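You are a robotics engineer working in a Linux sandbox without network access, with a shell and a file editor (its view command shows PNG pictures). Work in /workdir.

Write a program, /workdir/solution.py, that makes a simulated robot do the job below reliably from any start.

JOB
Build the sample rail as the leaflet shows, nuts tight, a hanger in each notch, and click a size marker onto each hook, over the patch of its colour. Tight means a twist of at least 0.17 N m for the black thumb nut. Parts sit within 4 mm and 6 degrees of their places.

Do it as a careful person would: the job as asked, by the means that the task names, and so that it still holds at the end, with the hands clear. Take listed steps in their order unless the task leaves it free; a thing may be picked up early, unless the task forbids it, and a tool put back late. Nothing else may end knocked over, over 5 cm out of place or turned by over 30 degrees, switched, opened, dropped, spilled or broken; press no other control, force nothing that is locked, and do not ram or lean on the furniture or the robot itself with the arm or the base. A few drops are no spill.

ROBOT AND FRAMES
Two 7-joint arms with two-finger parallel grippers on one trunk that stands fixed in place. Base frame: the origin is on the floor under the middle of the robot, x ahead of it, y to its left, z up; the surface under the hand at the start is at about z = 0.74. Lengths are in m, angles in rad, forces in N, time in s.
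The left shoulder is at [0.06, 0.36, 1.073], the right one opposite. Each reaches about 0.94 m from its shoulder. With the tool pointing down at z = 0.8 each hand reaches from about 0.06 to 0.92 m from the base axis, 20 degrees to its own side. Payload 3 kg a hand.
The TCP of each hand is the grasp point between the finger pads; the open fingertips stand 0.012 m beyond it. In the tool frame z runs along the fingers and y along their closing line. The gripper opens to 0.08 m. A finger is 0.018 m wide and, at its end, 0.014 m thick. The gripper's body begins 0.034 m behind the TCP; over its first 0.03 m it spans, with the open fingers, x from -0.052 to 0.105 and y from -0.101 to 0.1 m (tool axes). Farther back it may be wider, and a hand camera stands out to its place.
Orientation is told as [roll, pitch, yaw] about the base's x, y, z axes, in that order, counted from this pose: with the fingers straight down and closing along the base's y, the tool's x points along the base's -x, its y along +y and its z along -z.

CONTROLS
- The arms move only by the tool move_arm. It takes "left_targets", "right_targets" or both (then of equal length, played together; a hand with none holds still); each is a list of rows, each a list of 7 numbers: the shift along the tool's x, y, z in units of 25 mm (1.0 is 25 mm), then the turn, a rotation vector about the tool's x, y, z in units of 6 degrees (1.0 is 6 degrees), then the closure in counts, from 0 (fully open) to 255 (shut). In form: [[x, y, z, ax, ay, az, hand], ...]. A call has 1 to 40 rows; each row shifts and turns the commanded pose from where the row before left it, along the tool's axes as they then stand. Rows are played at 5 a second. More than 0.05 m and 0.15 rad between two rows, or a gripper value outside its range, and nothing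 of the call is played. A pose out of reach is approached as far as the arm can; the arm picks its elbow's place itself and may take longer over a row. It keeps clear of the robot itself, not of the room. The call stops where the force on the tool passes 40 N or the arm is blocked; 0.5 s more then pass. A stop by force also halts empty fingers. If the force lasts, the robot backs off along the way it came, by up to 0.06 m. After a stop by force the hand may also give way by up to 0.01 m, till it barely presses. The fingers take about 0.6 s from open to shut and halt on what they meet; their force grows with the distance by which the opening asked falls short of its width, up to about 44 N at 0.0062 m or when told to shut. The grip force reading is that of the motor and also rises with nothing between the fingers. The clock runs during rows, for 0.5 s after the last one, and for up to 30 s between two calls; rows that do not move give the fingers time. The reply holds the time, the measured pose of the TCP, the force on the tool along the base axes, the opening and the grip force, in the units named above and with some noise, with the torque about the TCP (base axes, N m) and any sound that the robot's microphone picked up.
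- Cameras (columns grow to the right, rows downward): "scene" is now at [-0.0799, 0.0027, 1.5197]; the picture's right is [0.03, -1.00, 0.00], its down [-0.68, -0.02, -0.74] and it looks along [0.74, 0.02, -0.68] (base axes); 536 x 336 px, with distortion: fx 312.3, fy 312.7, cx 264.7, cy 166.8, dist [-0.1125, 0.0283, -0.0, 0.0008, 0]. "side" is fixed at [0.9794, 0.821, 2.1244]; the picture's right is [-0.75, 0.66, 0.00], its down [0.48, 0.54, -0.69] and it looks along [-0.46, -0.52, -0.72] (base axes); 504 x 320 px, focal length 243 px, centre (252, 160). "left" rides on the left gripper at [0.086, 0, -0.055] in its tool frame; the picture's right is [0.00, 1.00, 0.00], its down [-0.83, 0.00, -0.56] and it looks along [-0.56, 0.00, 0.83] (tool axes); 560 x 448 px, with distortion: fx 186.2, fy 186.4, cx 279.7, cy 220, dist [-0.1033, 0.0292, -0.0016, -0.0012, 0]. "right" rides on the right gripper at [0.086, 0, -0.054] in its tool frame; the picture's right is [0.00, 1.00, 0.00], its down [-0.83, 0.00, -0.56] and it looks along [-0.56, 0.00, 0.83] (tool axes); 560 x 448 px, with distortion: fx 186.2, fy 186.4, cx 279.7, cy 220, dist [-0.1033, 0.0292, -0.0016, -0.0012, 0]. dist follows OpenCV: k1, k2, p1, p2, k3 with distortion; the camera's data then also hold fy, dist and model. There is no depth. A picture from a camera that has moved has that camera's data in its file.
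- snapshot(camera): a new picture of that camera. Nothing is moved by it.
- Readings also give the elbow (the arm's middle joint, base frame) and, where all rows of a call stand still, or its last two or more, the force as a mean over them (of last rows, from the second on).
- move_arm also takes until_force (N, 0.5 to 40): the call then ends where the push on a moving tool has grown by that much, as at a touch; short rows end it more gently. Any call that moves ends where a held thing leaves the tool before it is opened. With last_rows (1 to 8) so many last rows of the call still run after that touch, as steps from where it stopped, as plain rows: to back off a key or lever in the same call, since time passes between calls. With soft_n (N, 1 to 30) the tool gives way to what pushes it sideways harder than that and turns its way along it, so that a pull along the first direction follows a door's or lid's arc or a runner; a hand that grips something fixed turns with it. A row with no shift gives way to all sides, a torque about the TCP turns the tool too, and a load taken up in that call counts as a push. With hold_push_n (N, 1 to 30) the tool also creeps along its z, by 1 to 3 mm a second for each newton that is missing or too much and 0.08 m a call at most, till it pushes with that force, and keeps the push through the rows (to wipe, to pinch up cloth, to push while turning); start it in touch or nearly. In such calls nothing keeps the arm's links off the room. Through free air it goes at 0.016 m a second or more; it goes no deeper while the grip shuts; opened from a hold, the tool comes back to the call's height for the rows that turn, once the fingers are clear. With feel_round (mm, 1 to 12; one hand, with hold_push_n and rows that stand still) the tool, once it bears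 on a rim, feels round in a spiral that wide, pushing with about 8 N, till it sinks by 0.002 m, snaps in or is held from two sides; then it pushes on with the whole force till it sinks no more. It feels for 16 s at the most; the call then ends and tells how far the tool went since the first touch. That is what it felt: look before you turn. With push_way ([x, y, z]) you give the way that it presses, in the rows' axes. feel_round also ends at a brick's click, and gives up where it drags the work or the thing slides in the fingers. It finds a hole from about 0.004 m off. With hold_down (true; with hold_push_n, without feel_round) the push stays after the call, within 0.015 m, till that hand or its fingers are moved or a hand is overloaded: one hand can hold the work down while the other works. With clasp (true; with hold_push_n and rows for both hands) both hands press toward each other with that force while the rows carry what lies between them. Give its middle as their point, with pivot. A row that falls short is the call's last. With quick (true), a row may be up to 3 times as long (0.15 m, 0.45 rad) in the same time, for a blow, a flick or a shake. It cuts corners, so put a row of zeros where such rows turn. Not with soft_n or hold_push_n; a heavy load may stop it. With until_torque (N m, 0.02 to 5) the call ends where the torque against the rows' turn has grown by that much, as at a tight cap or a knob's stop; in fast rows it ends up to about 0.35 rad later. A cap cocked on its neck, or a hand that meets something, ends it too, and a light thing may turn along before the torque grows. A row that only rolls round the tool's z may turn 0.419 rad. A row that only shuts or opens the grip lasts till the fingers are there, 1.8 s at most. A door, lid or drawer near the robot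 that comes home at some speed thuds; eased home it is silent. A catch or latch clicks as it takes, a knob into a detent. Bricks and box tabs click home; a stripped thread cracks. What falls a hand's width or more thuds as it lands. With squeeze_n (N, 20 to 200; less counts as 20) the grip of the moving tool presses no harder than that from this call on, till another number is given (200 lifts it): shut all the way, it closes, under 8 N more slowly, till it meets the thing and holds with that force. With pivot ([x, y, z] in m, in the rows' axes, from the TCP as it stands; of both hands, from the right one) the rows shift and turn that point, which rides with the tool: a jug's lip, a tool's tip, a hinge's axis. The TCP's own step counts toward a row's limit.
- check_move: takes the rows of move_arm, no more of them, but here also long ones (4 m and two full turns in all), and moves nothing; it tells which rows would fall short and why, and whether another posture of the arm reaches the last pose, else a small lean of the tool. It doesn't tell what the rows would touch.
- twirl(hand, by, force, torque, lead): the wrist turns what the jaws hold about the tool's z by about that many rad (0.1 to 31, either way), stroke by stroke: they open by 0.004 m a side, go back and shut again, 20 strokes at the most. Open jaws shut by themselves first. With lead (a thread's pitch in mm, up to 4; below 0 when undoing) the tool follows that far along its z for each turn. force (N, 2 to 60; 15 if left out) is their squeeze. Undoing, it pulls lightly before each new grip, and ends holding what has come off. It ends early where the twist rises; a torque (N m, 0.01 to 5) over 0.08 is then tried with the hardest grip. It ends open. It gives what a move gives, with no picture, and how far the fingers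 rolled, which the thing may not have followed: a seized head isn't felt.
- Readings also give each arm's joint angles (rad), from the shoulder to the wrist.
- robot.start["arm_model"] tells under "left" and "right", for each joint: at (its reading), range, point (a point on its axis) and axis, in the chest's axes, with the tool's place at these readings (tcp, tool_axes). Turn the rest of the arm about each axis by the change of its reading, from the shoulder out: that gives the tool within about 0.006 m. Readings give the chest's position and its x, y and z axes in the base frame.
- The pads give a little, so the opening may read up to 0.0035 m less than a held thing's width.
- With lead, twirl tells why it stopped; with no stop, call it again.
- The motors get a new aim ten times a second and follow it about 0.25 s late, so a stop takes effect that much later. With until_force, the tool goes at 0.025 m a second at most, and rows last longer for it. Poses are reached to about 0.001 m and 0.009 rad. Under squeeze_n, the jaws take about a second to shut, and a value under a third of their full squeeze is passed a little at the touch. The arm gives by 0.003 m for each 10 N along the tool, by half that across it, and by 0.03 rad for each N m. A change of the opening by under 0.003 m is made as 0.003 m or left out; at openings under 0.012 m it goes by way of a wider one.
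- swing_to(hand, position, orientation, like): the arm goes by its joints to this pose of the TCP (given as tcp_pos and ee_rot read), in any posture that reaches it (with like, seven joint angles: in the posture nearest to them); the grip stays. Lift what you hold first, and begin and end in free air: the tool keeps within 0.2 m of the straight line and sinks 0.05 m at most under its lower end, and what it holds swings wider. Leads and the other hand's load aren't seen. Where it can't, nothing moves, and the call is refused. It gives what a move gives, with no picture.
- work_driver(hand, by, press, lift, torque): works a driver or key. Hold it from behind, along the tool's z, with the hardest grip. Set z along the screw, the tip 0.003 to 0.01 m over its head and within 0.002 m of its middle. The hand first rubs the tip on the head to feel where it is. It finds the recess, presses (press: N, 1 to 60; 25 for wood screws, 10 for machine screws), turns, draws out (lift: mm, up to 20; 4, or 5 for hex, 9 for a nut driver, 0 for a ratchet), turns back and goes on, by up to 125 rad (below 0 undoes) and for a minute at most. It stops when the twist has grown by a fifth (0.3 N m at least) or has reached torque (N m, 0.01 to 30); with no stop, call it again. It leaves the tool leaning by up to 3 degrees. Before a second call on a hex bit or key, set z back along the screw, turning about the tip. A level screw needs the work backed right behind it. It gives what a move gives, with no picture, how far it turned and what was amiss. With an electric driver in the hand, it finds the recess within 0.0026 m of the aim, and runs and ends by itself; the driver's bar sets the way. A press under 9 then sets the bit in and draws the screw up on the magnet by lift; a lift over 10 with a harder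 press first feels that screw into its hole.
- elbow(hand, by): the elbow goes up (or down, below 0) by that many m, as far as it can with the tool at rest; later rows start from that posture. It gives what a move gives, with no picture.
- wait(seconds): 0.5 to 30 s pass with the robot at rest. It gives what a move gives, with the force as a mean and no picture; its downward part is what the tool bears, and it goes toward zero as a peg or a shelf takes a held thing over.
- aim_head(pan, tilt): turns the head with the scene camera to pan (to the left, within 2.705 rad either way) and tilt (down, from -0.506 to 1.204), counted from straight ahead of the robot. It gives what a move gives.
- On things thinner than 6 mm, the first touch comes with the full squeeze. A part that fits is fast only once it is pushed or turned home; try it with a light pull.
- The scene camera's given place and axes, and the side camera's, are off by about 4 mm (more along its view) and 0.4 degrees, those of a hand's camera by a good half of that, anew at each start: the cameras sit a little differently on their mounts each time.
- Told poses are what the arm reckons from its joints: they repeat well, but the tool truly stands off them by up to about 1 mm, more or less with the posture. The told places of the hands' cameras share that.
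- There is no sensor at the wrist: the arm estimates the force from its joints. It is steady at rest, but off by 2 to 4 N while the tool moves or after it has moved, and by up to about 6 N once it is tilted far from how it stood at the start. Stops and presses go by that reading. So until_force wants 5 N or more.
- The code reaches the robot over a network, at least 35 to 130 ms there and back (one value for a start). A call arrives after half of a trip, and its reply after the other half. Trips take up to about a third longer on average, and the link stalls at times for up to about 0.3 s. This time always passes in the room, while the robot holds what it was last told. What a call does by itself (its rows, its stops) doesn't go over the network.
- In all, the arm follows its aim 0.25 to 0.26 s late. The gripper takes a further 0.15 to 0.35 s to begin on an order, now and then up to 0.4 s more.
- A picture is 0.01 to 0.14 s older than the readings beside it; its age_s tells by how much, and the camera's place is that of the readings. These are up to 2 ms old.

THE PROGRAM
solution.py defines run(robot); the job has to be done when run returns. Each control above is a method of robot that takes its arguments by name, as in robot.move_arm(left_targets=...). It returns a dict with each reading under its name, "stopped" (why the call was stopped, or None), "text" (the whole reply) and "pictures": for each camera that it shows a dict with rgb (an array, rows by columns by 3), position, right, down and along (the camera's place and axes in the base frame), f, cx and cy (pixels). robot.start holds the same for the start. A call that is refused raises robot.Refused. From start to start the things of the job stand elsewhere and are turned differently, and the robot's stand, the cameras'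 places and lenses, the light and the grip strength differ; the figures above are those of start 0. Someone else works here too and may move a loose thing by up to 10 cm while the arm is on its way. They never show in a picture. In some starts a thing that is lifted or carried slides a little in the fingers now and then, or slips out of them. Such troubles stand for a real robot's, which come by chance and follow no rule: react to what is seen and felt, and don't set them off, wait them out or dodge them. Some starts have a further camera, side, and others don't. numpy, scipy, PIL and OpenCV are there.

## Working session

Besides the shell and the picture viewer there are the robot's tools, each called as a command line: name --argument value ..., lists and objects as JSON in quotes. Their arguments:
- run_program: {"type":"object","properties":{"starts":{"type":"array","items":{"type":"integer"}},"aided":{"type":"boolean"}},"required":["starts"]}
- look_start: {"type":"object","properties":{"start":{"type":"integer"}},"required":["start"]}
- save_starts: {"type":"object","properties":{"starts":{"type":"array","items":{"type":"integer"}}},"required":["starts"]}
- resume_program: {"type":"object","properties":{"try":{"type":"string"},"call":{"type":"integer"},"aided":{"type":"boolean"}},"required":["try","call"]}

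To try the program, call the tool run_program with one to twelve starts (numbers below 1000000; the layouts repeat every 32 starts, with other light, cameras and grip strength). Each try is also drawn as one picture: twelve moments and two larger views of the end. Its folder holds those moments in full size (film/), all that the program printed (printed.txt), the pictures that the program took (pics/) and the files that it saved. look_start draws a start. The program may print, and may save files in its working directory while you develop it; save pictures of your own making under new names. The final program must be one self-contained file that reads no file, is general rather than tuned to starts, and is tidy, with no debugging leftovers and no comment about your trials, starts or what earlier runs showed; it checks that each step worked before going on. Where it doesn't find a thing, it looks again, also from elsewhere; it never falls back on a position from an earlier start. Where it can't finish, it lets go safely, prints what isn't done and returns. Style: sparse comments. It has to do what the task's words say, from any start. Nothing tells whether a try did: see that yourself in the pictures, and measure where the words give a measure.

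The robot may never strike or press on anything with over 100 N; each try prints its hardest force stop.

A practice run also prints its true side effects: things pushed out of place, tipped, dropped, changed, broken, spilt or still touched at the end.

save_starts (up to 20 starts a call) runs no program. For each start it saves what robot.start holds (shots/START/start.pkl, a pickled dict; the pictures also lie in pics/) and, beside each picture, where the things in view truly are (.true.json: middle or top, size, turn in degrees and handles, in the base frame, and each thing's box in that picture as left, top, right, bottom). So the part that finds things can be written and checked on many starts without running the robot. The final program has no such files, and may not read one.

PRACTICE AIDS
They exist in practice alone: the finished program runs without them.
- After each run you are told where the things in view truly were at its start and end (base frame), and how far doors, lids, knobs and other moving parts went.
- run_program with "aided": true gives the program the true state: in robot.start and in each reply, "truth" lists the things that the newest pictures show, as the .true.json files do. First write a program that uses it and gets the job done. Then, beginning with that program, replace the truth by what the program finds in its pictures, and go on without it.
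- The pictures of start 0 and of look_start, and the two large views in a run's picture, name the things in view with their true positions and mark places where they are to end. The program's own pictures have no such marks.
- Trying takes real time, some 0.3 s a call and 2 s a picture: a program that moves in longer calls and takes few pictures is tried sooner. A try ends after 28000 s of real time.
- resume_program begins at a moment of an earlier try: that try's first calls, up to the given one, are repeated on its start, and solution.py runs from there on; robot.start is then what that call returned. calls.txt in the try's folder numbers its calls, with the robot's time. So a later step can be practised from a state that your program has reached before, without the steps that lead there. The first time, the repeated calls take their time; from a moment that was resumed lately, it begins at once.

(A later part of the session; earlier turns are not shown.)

```bash
cd /workdir; wc -l src/*.py; ls; ls dev tests
```

```text
   257 src/10_geometry.py
   155 src/20_views.py
   217 src/25_finding.py
   186 src/30_arms.py
   304 src/40_scene.py
   424 src/50_handling.py
    97 src/60_foot.py
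   475 src/70_job.py
  2115 total
cases
dev
pics
runs
shots
solution.py
src
start0
tests
tmp
dev:
build.py
case.py
drops.py
dry.py
dryall.sh
dv.py
ed.py
ev.py
helpers.py
lib0.py
lib1.py
mc.py
mcs.py
mont.py
mounts.py
replay.py
rv.py
sd.py
smoke.py
st.py
sur.py
surv.py
sv.py
tclose.py
tsurv.py

tests:
all.py
cap.py
cap2.py
force.py
nutside.py
t1.py
t2.py
t3.py
t4.py
t5.py
t6.py
t7.py
tw.py
```

```bash
cd /workdir; cat src/50_handling.py
```

```text
# ---------------------------------------------------------------- handling

PARK = (0.45, 0.5, 1.08)
SURVEYS = (((0.68, 0.38, 1.03), (0.66, 0.12, 1.02), (0.66, -0.08, 1.0), (0.69, -0.36, 1.0)),
           ((0.62, 0.28, 1.06), (0.56, 0.05, 1.0), (0.56, -0.2, 0.99), (0.76, -0.28, 0.99), (0.66, -0.48, 0.99)))
PECKS = np.array([(0, 0), (2, 0), (-2, 0), (0, 2), (0, -2), (3.5, 0), (-3.5, 0), (2, 2), (-2, -2), (2, -2), (-2, 2)]) * MM
HOVER = 45 * MM
TOUCH = 10


class Grip:
    """A way to take a thing: the pads shut along `axis` on `point`, with the fingertips `depth` past it.

    The hand comes from above, or from the thing's own direction `up`, and is tilted about the axis.
    """

    def __init__(self, thing, point, axis, width, depth, tilt, cost=0.0, up=None):
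        self.thing, self.point, self.axis, self.width, self.depth = thing, point, axis, width, depth
        self.tilt, self.cost, self.up = tilt * DEG, cost, up
        self.opening = max(width + 9 * MM, 20 * MM)

    @property
    def pose(self):
        across = self.thing.pose[:3, :3] @ self.axis
        if self.up is None:
            axes = rot(Z * (heading(across) - 90 * DEG)) @ rot(X * np.clip(across[2], -10 * DEG, 10 * DEG))
        else:
            axes = self.thing.pose[:3, :3] @ np.c_[np.cross(self.axis, self.up), self.axis, self.up]
        rise = 12 * MM * np.cos(self.tilt) + 10 * MM * abs(np.sin(self.tilt)) - self.depth
        return frame(apply(self.thing.pose, self.point) + axes[:, 2] * rise, axes @ rot(Y * self.tilt) @ TOOL_DOWN)

    @property
    def fits(self):
        """Whether the open gripper keeps off the thing itself."""
        pieces, thing = gripper(shift(z=1) @ self.pose, self.opening), [(self.thing.shape, shift(z=1) @ self.thing.pose)]
        return clearance(pieces[:2], thing) > -0.5 * MM and clearance(pieces[2:], thing) > 3 * MM

    def hold(self, tool):
        """The thing's pose in the tool's frame once the pads have shut on it."""
        hold = inv(tool) @ self.thing.pose
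        point = apply(hold, self.point)
        return shift(y=-point[1]) @ turned_about(point, aligning(hold[:3, :3] @ self.axis, Y), hold)


class Worker:
    """Moves, looks, takes and sets down. `failed` lists the tool poses that led to trouble in this step."""

    def __init__(self, robot):
        self.body, self.scene = Body(robot), Scene()
        self.failed, self.bound_for = [], np.eye(4)

    def obstacles(self, arm, *skip):
        pieces, other = self.scene.others(arm.held, *skip), arm.other
        if other.held:
            pieces += gripper(other.aim, other.grip.width) + [(FOREARM, *other.chain.solve([other.aim])[2])]
        return pieces

    def awkwardness(self, arm, poses):
        """A cost for each tool pose, endless where the joints or the forearm have no room."""
        if not poses:
            return np.zeros(0)
        costs, obstacles = [], self.obstacles(arm)
        for pose, room, angles, forearm in zip(poses, *arm.chain.solve(poses)):
            free = clearance([(FOREARM, forearm)], obstacles, 40 * MM) if room > 0.04 else 0
            twist = wrap(arm.lean_and_spin(pose)[1] - heading(pose[:3, 3] - arm.chain.shoulder))
            failures = sum(distance(pose, f) < 0.08 and np.linalg.norm(rotvec(inv(pose) @ f)) < 0.4 for f in self.failed)
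            costs.append(3 * max(0.0, 1 - room / 0.35) ** 2 + 0.15 * twist ** 2 + (2 - free / (20 * MM)) ** 2 + 2 * failures
                         if free > 12 * MM else np.inf)
        return np.array(costs)

    def raised(self, arm, pose, height):
        """A pose lifted to a height, and drawn toward the shoulder as far as the reach demands."""
        if pose[2, 3] >= height:
            return pose
        inward = unit((arm.chain.shoulder - pose[:3, 3]) * (1, 1, 0))
        poses = [frame(inward * d + Z * (height - pose[2, 3])) @ pose for d in np.arange(0, 0.15, 0.015)]
        return poses[np.argmax(arm.chain.solve(poses)[0] > 0.04)]

    def lifted(self, arm, pose):
        return self.raised(arm, pose, pose[2, 3] + 25 * MM)

    def route(self, arm, goal):
        """The lowest way up, across and down on which the arm and its load keep clear, if there is one."""
        obstacles = self.obstacles(arm)

        def room(pose, forearm):
            return clearance(arm.pieces(pose) + [(FOREARM, forearm)], obstacles)

        def clear(start, end, needed):
            poses = arm.way(start, end, np.clip(2 * needed, 7 * MM, 15 * MM), 0.1)
            reach, angles, forearms = arm.chain.solve([start, *poses])
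            return reach.min() > min(reaches.min(), 0) - 0.3 and np.abs(np.diff(angles, axis=0)).max() < 1.5 \
                and all(room(*at) > needed for at in zip(poses, forearms[1:]))

        def way_out(pose, needed):
            steps = [pose, pose @ shift(z=-0.06), *(frame(rot(Z * k * 45 * DEG) @ X * d) @ pose for d in (0.06, 0.13) for k in range(8))]
            return next((s for s in steps if clear(s, self.raised(arm, s, 1.1), needed) and clear(pose, s, needed)), pose)

        reaches, _, ends = arm.chain.solve([arm.aim, goal])
        rooms = [room(*at) for at in zip((arm.aim, goal), ends)]
        if rooms[1] < -2 * MM:
            return None
        for margin, detour in ((15 * MM, False), (7 * MM, False), (7 * MM, True)):
            leaving, arriving = np.minimum(rooms, margin) - 2 * MM
            first, last = (way_out(arm.aim, leaving), way_out(goal, arriving)) if detour else (arm.aim, goal)
            for height in np.r_[0, np.arange(min(first[2, 3], last[2, 3]) + 0.03, 1.25, 0.03)]:
                way = [arm.aim, first, self.raised(arm, first, height), self.raised(arm, last, height), last, goal]
                needs = (leaving, leaving, 15 * MM if height else max(min(leaving, arriving), 8 * MM), arriving, arriving)
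                legs = [leg for leg in zip(way, way[1:], needs) if not np.allclose(*leg[:2])]
                if all(clear(*leg) for leg in sorted(legs, key=lambda leg: -leg[2])):
                    return [end for _, end, _ in legs] or [goal]
        return None

    def park(self, arm):
        place = np.multiply(PARK, (1, arm.outward, 1))
        if np.linalg.norm(arm.aim[:3, 3] - place) > 0.02:
            way = self.route(arm, tool_pose(place))
            if not way:
                back = arm.aim @ shift(z=-30 * MM)
                arm.move(back, self.raised(arm, back, 1.1), step=10 * MM)
            arm.move(*way or [tool_pose(place)])
        wound_up = abs(arm.reading('joint angles')[2]) > 0.35
        if arm.pose[2, 3] > 1 and (wound_up or np.linalg.norm(arm.pose[:3, 3] - place) > 0.02):
            self.body.call('swing_to', hand=arm.side, position=list(place), orientation=[0, 0, 0], like=list(arm.chain.zero))
            arm.aim = arm.pose

    def move(self, arm, *goals, **options):
        stopped = arm.move(*goals, **options)
        if stopped and (stopped != 'out of reach' or distance(arm.pose, goals[-1]) > 10 * MM):
            raise Trouble(f'the {arm.side} arm was stopped: {stopped}')

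    def travel(self, arm, goal, rest=2):
        if not arm.other.held:
            self.park(arm.other)
        self.bound_for, way = goal, self.route(arm, goal)
        if not way:
            raise Trouble(f'there is no clear way for the {arm.side} arm')
        self.move(arm, *way, rest=rest)
        sag = arm.chain.forward(arm.chain.solve([goal])[1])[1][0, 3, 2] - arm.reading('elbow')[2]
        if sag > 15 * MM and not arm.held:
            self.body.call('elbow', hand=arm.side, by=float(sag))
            arm.move(arm.pose, rest=1)
        arm.aim = arm.pose

    def survey(self):
        """Finds everything on the table; looks again from elsewhere while a part is missing."""
        views = []
        for places in SURVEYS:
            for place in places:
                arm = self.body.nearer_arm(place)
                self.travel(arm, tool_pose(place))
                views.append(arm.look())
            self.park(arm)
            try:
                self.scene.update(views, View(self.body.snapshot('scene')))
            except Trouble:
                if places is SURVEYS[-1]:
                    raise
                continue
            if not any(map(self.scene.lacks, PARTS)):
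                return

    def look_at(self, arm, point, turned, back=55 * MM):
        """A free view of a point, with the camera swung by about `turned` degrees off the line from the shoulder."""
        def hidden(eye):
            return sum(shape.hides(apply(inv(pose), around), apply(inv(pose), eye), 0).mean()
                       for shape, pose in self.scene.others() if shape.gap(apply(inv(pose), point)) > 8 * MM)

        ahead, around = heading(point - arm.chain.shoulder), point + ring(8, 3, sides=6) * MM
        options = list(itertools.product(range(-80, 81, 20), (0, 15, 30), (0, 35, 70, 120, 170)))
        poses = [frame(point, rot(Z * ahead) @ rot(Y * -lean * DEG)) @ tool_pose(Z * (back + more * MM), (turned + swing) * DEG)
                 for swing, lean, more in options]
        costs = self.awkwardness(arm, poses) + np.abs(options) @ (0.04, 0.02, 0.02) + [4 * hidden((pose @ arm.lens)[:3, 3]) for pose in poses]
        free = (poses[k] for k in np.argsort(costs) if costs[k] < np.inf and clearance(arm.pieces(poses[k]), self.obstacles(arm)) > 15 * MM)
        for pose in itertools.islice(free, 6):
            if self.route(arm, pose):
                self.travel(arm, pose)
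                return arm.look()
        raise Trouble('a place is out of sight')

    def inspect(self, arm, thing, point=None, back=55 * MM):
        """Measures a thing from two sides, and the loose things next to it. Returns the views."""
        point = thing.centre if point is None else point
        if arm.gap < 0.05:
            arm.open()
        views = [self.look_at(arm, point, turned, back) for turned in (35, -35)]
        score = self.scene.refit(thing, views)
        if score > 0.3 and thing.certainty < 0.3:
            turned = wrap(heading(thing.pose[:3, 2]) - heading(point - arm.chain.shoulder), np.pi) / DEG
            views.append(self.look_at(arm, thing.centre, turned, 40 * MM))
            score = self.scene.refit(thing, views)
        if score < 0.33:
            raise Missing(thing)
        for other in self.scene.things:
            if other.shape in (NUT, MARKER) and not other.built and 0 < np.linalg.norm(other.centre - thing.centre) < 0.06:
                self.scene.refit(other, views)
        return views

    @staticmethod
    def tightness(tools, opening, obstacles):
        """A cost for how near the gripper comes to things at these poses, endless where it touches."""
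        room = min(clearance(gripper(tool, opening), obstacles, 8 * MM) for tool in tools)
        return ((8 * MM - room) / (4 * MM)) ** 2 if room > -0.5 * MM else np.inf

    def options(self, arm, grips, goals, also=()):
        """Grips with one of the thing's `goals` for each, as (cost, grip, goal) from the cheapest on.

        The thing has to pass the poses `also` as well. By then the other hand will be out of the way.
        """
        def strain(tools):
            return self.awkwardness(arm, [t @ shift(z=-back) for t in tools for back in (0, HOVER)]).reshape(-1, 2).max(1)

        def crowding(grip, tools):
            backed = [tool @ shift(z=-back) for tool in tools for back in (0, 0.012, 0.026, HOVER)]
            obstacles = self.obstacles(arm, grip.thing)
            return max(self.tightness(backed, grip.opening, obstacles), self.tightness(tools, grip.width, obstacles))

        def add(cost, *entry):
            if cost < np.inf:
                heapq.heappush(queue, (cost, next(serial), *entry))

        queue, serial = [], itertools.count()
        for grip, cost in zip(grips, strain([grip.pose for grip in grips])):
            add(cost + grip.cost, 'take', grip, None)
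        while queue:
            cost, _, check, grip, goal = heapq.heappop(queue)
            tool_at = inv(grip.hold(grip.pose))
            if not check:
                yield cost, grip, goal
            elif check == 'take' and grip.fits:
                add(cost + crowding(grip, [grip.pose]), 'carry', grip, None)
            with imagined(arm.other, grip=None):
                if check == 'carry':
                    tools, choices = [pose @ tool_at for pose in also], list(goals(grip))
                    cost += crowding(grip, tools) + strain(tools).max() if also else 0
                    for (extra, goal), more in zip(choices, strain([goal @ tool_at for _, goal in choices if cost < np.inf])):
                        add(cost + extra + more, 'leave', grip, goal)
                elif check == 'leave':
                    add(cost + crowding(grip, [goal @ tool_at]), None, grip, goal)

    def choose(self, arm, grips, goals, also=(), suits=lambda grip, goal: True):
        """The cheapest of the options for which there is a way to the thing and on to its goal."""
        failures = collections.Counter()
        for cost, grip, goal in self.options(arm, grips, goals, also):
            if failures[grip] > 2:
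                continue
            hold = grip.hold(grip.pose)
            with imagined(arm, opening=grip.opening):
                way = self.route(arm, grip.pose @ shift(z=-HOVER))
            with imagined(arm, aim=self.lifted(arm, grip.pose), grip=grip, hold=hold), imagined(arm.other, grip=None):
                way = way and self.route(arm, shift(z=30 * MM) @ goal @ inv(hold))
            if way and suits(grip, goal):
                return cost, grip, goal
            failures[grip] += 1
            if sum(failures.values()) > 15:
                break
        return np.inf, None, None

    def grasp(self, arm, grip, views=()):
        """Looks once more from just above, then shuts the fingers on the thing."""
        thing = grip.thing
        arm.open(grip.opening)
        self.travel(arm, grip.pose @ shift(z=-HOVER))
        view = arm.look()
        self.scene.refine(thing, [*views, view], 1 if views else 2)
        if fit(thing.shape, thing.pose, [view], 0.5, 0.2, others=self.obstacles(arm, thing), tries=4)[1] < 0.3:
            raise Missing(thing)
        self.move(arm, grip.pose @ shift(z=-0.7 * HOVER), step=15 * MM)
        if arm.move(grip.pose, step=5 * MM, until_force=TOUCH):
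            if distance(arm.pose, grip.pose) > 3 * MM:
                raise Trouble(f'something is in the way to the {thing.name}')
            arm.move(arm.pose @ shift(z=-1 * MM))
        tool = arm.pose
        arm.open(0, squeeze_n=200)
        if not -3.5 * MM < arm.gap - grip.width < 2.5 * MM:
            arm.open(grip.opening)
            raise Trouble(f'the {thing.name} is not between the pads')
        arm.grip, arm.hold = grip, grip.hold(tool)

    def take(self, arm, grip, views=()):
        self.grasp(arm, grip, views)
        grip.thing.home = grip.thing.pose
        self.move(arm, self.lifted(arm, arm.aim), step=12 * MM)

    def pick(self, thing, grips, goals, views=(), also=(), aids=()):
        """Takes a thing in a grip that suits one of its goals. Returns the arm and that goal.

        If it lies wrongly for that, the other hand first lifts it in one of the `aids` and holds it out.
        """
        nearer = self.body.nearer_arm(thing.centre)
        for arm in (nearer, nearer.other):
            _, grip, goal = self.choose(arm, grips, goals, also)
            if grip:
                self.take(arm, grip, views)
                return arm, goal
        helper = self.hold_out(thing, aids, grips, goals, views, also)
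        arm = helper.other
        _, grip, goal = self.choose(arm, grips, goals, also)
        if not grip:
            raise Trouble(f'the {arm.side} hand cannot take the {thing.name} over')
        self.grasp(arm, grip)
        self.release(helper, 70 * MM)
        thing.home = self.scene.upright_place(thing)
        self.park(helper)
        return arm, goal

    def hold_out(self, thing, aids, grips, goals, views, also):
        """Lifts a thing in one of the aids and holds it where the other hand can take it. Returns the arm."""
        def offers():
            for y, z, roll, yaw in itertools.product((-0.15, 0, 0.15), (1.02, 1.1), (0, 45, 90), range(0, 360, 90)):
                offer = shift(0.62, y, z) @ turn(X, helper.outward * roll * DEG) @ turn(Z, yaw * DEG)
                with imagined(thing, pose=offer):
                    free = clearance([(thing.shape, offer)], self.scene.others(thing)) > 20 * MM
                    cost = next(self.options(helper.other, grips, goals, also), [np.inf])[0] if free else np.inf
                if cost < np.inf:
                    yield cost + 5 * (z - 1), offer

        def on_own_side(aid):
            tool_at = inv(aid.hold(aid.pose))
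            return [(cost, offer) for cost, offer in offered if (offer @ tool_at)[1, 2] * helper.outward < 0.1]

        def taken_over(aid, offer):
            with imagined(helper, aim=offer @ inv(aid.hold(aid.pose)), grip=aid), imagined(thing, pose=offer):
                return self.choose(helper.other, grips, goals, also)[1]

        aids = [aid for aid in aids if any(clearance(gripper(shift(z=1) @ aid.pose, aid.opening),
                                                     gripper(shift(z=1) @ g.pose, g.opening)) > 15 * MM for g in grips)]
        nearer = self.body.nearer_arm(thing.centre)
        for helper in (nearer, nearer.other):
            if next(self.options(helper, aids, lambda aid: [(0, shift(z=0.1) @ thing.pose)]), None):
                offered = list(offers())
                _, aid, offer = self.choose(helper, aids, on_own_side, suits=taken_over)
                if aid:
                    self.take(helper, aid, views)
                    self.travel(helper, offer @ inv(helper.hold))
                    self.check_hold(helper)
                    thing.pose = helper.pose @ helper.hold
                    return helper
        self.bound_for = frame(thing.centre)
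        raise Trouble(f'no grip on the {thing.name} will do')

    def check_hold(self, arm):
        """Notices if the held thing has slid in the fingers. Returns the view."""
        thing = arm.held
        if arm.gap < max(arm.grip.width - 6 * MM, 1 * MM):
            raise Trouble(f'the {thing.name} slipped out')
        view = arm.look()
        known = view.tool @ arm.hold
        shifts = 1 + 1.7 * np.abs(view.tool[2, :3])
        pose, score = fit(thing.shape, known, [view], shifts * (1, 0.2, 1), (0.2, 2 + 2 * (thing.shape.radius < 0.03), 0.2), view.tool)
        GAIN[:] = score, fit(thing.shape, known, [view], 0.3, 0.1, view.tool, tries=4)[1]  #dev
        if score > max(fit(thing.shape, known, [view], 0.3, 0.1, view.tool, tries=4)[1] + 0.1, 0.3):
            arm.hold = inv(view.tool) @ pose
        view.blocks.append((thing.shape, view.tool @ arm.hold))
        return view

    def bring(self, arm, pose):
        """Takes the held thing exactly to a pose near by."""
        self.move(arm, pose @ inv(arm.hold), step=15 * MM)
        arm.settle(pose @ inv(arm.hold))

    def insert(self, arm, goal, entry):
        """Lowers the held thing into a seat that it meets `entry` above its goal; where it bears on the rim,
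        tries the places around. Returns the goal as found."""
        def left():
            return (arm.pose @ arm.hold)[2, 3] - goal[2, 3]

        across = unit(arm.aim[:3, 1] * (1, 1, 0))
        for peck in PECKS:
            aimed = frame(peck @ [np.cross(across, Z), across]) @ goal
            self.bring(arm, shift(z=entry + 4 * MM) @ aimed)
            stopped = arm.move(shift(z=-left() - 3 * MM) @ arm.aim, step=min(entry / 4, 4 * MM), until_force=8)
            arm.aim = arm.pose
            if 'left the tool' in str(stopped):
                break
            if left() < min(0.62 * entry, 8 * MM):
                return aimed
            self.move(arm, shift(z=entry + 6 * MM - left()) @ arm.aim, step=10 * MM, rest=1)
            self.check_hold(arm)
        raise Trouble(f'the {arm.held.name} does not go into its seat')

    def release(self, arm, back=HOVER):
        arm.held.pose = arm.pose @ arm.hold
        opening, arm.grip = arm.grip.opening, None
        arm.open(opening)
        arm.move(arm.aim @ shift(z=-back), step=20 * MM)

    def set_down(self, arm, goal):
        self.travel(arm, shift(z=30 * MM) @ goal @ inv(arm.hold))
        self.check_hold(arm)
        self.bring(arm, shift(z=15 * MM) @ goal)
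        if arm.move(goal @ inv(arm.hold), step=3 * MM, until_force=7):
            arm.move(shift(z=1 * MM) @ arm.pose)
        self.release(arm)

    def put_back(self, arm):
        """Returns the held thing to where it lay; if that fails, lowers it onto what is below."""
        thing, goals = arm.held, []
        home, thing.home = thing.home, None
        if home is not None:
            goals = [turned_about(apply(home, thing.shape.middle), rot(Z * yaw), home) for yaw in (0, np.pi)]
        for goal in goals:
            tool = goal @ inv(arm.hold)
            if self.awkwardness(arm, [tool])[0] + self.tightness([tool], arm.grip.opening, self.obstacles(arm)) < np.inf:
                return self.set_down(arm, goal)
        arm.move(shift(z=TABLE - arm.aim[2, 3]) @ arm.aim, step=5 * MM, until_force=7)
        return self.release(arm)

    def recover(self):
        """Leaves both hands empty and clear."""
        for arm in self.body.arms:
            arm.aim = arm.pose
            if arm.held and arm.held.name != 'foot' and arm.gap < 1 * MM:
                self.scene.things.remove(arm.held)
            if arm.held and (arm.held.name == 'foot' or arm.gap < 1 * MM):
                self.release(arm, 20 * MM)
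        for arm in sorted(self.body.arms, key=lambda arm: bool(arm.held)):
            if arm.held:
                self.put_back(arm)
            self.park(arm)
            arm.open()
GAIN = [0, 0]  #dev
```

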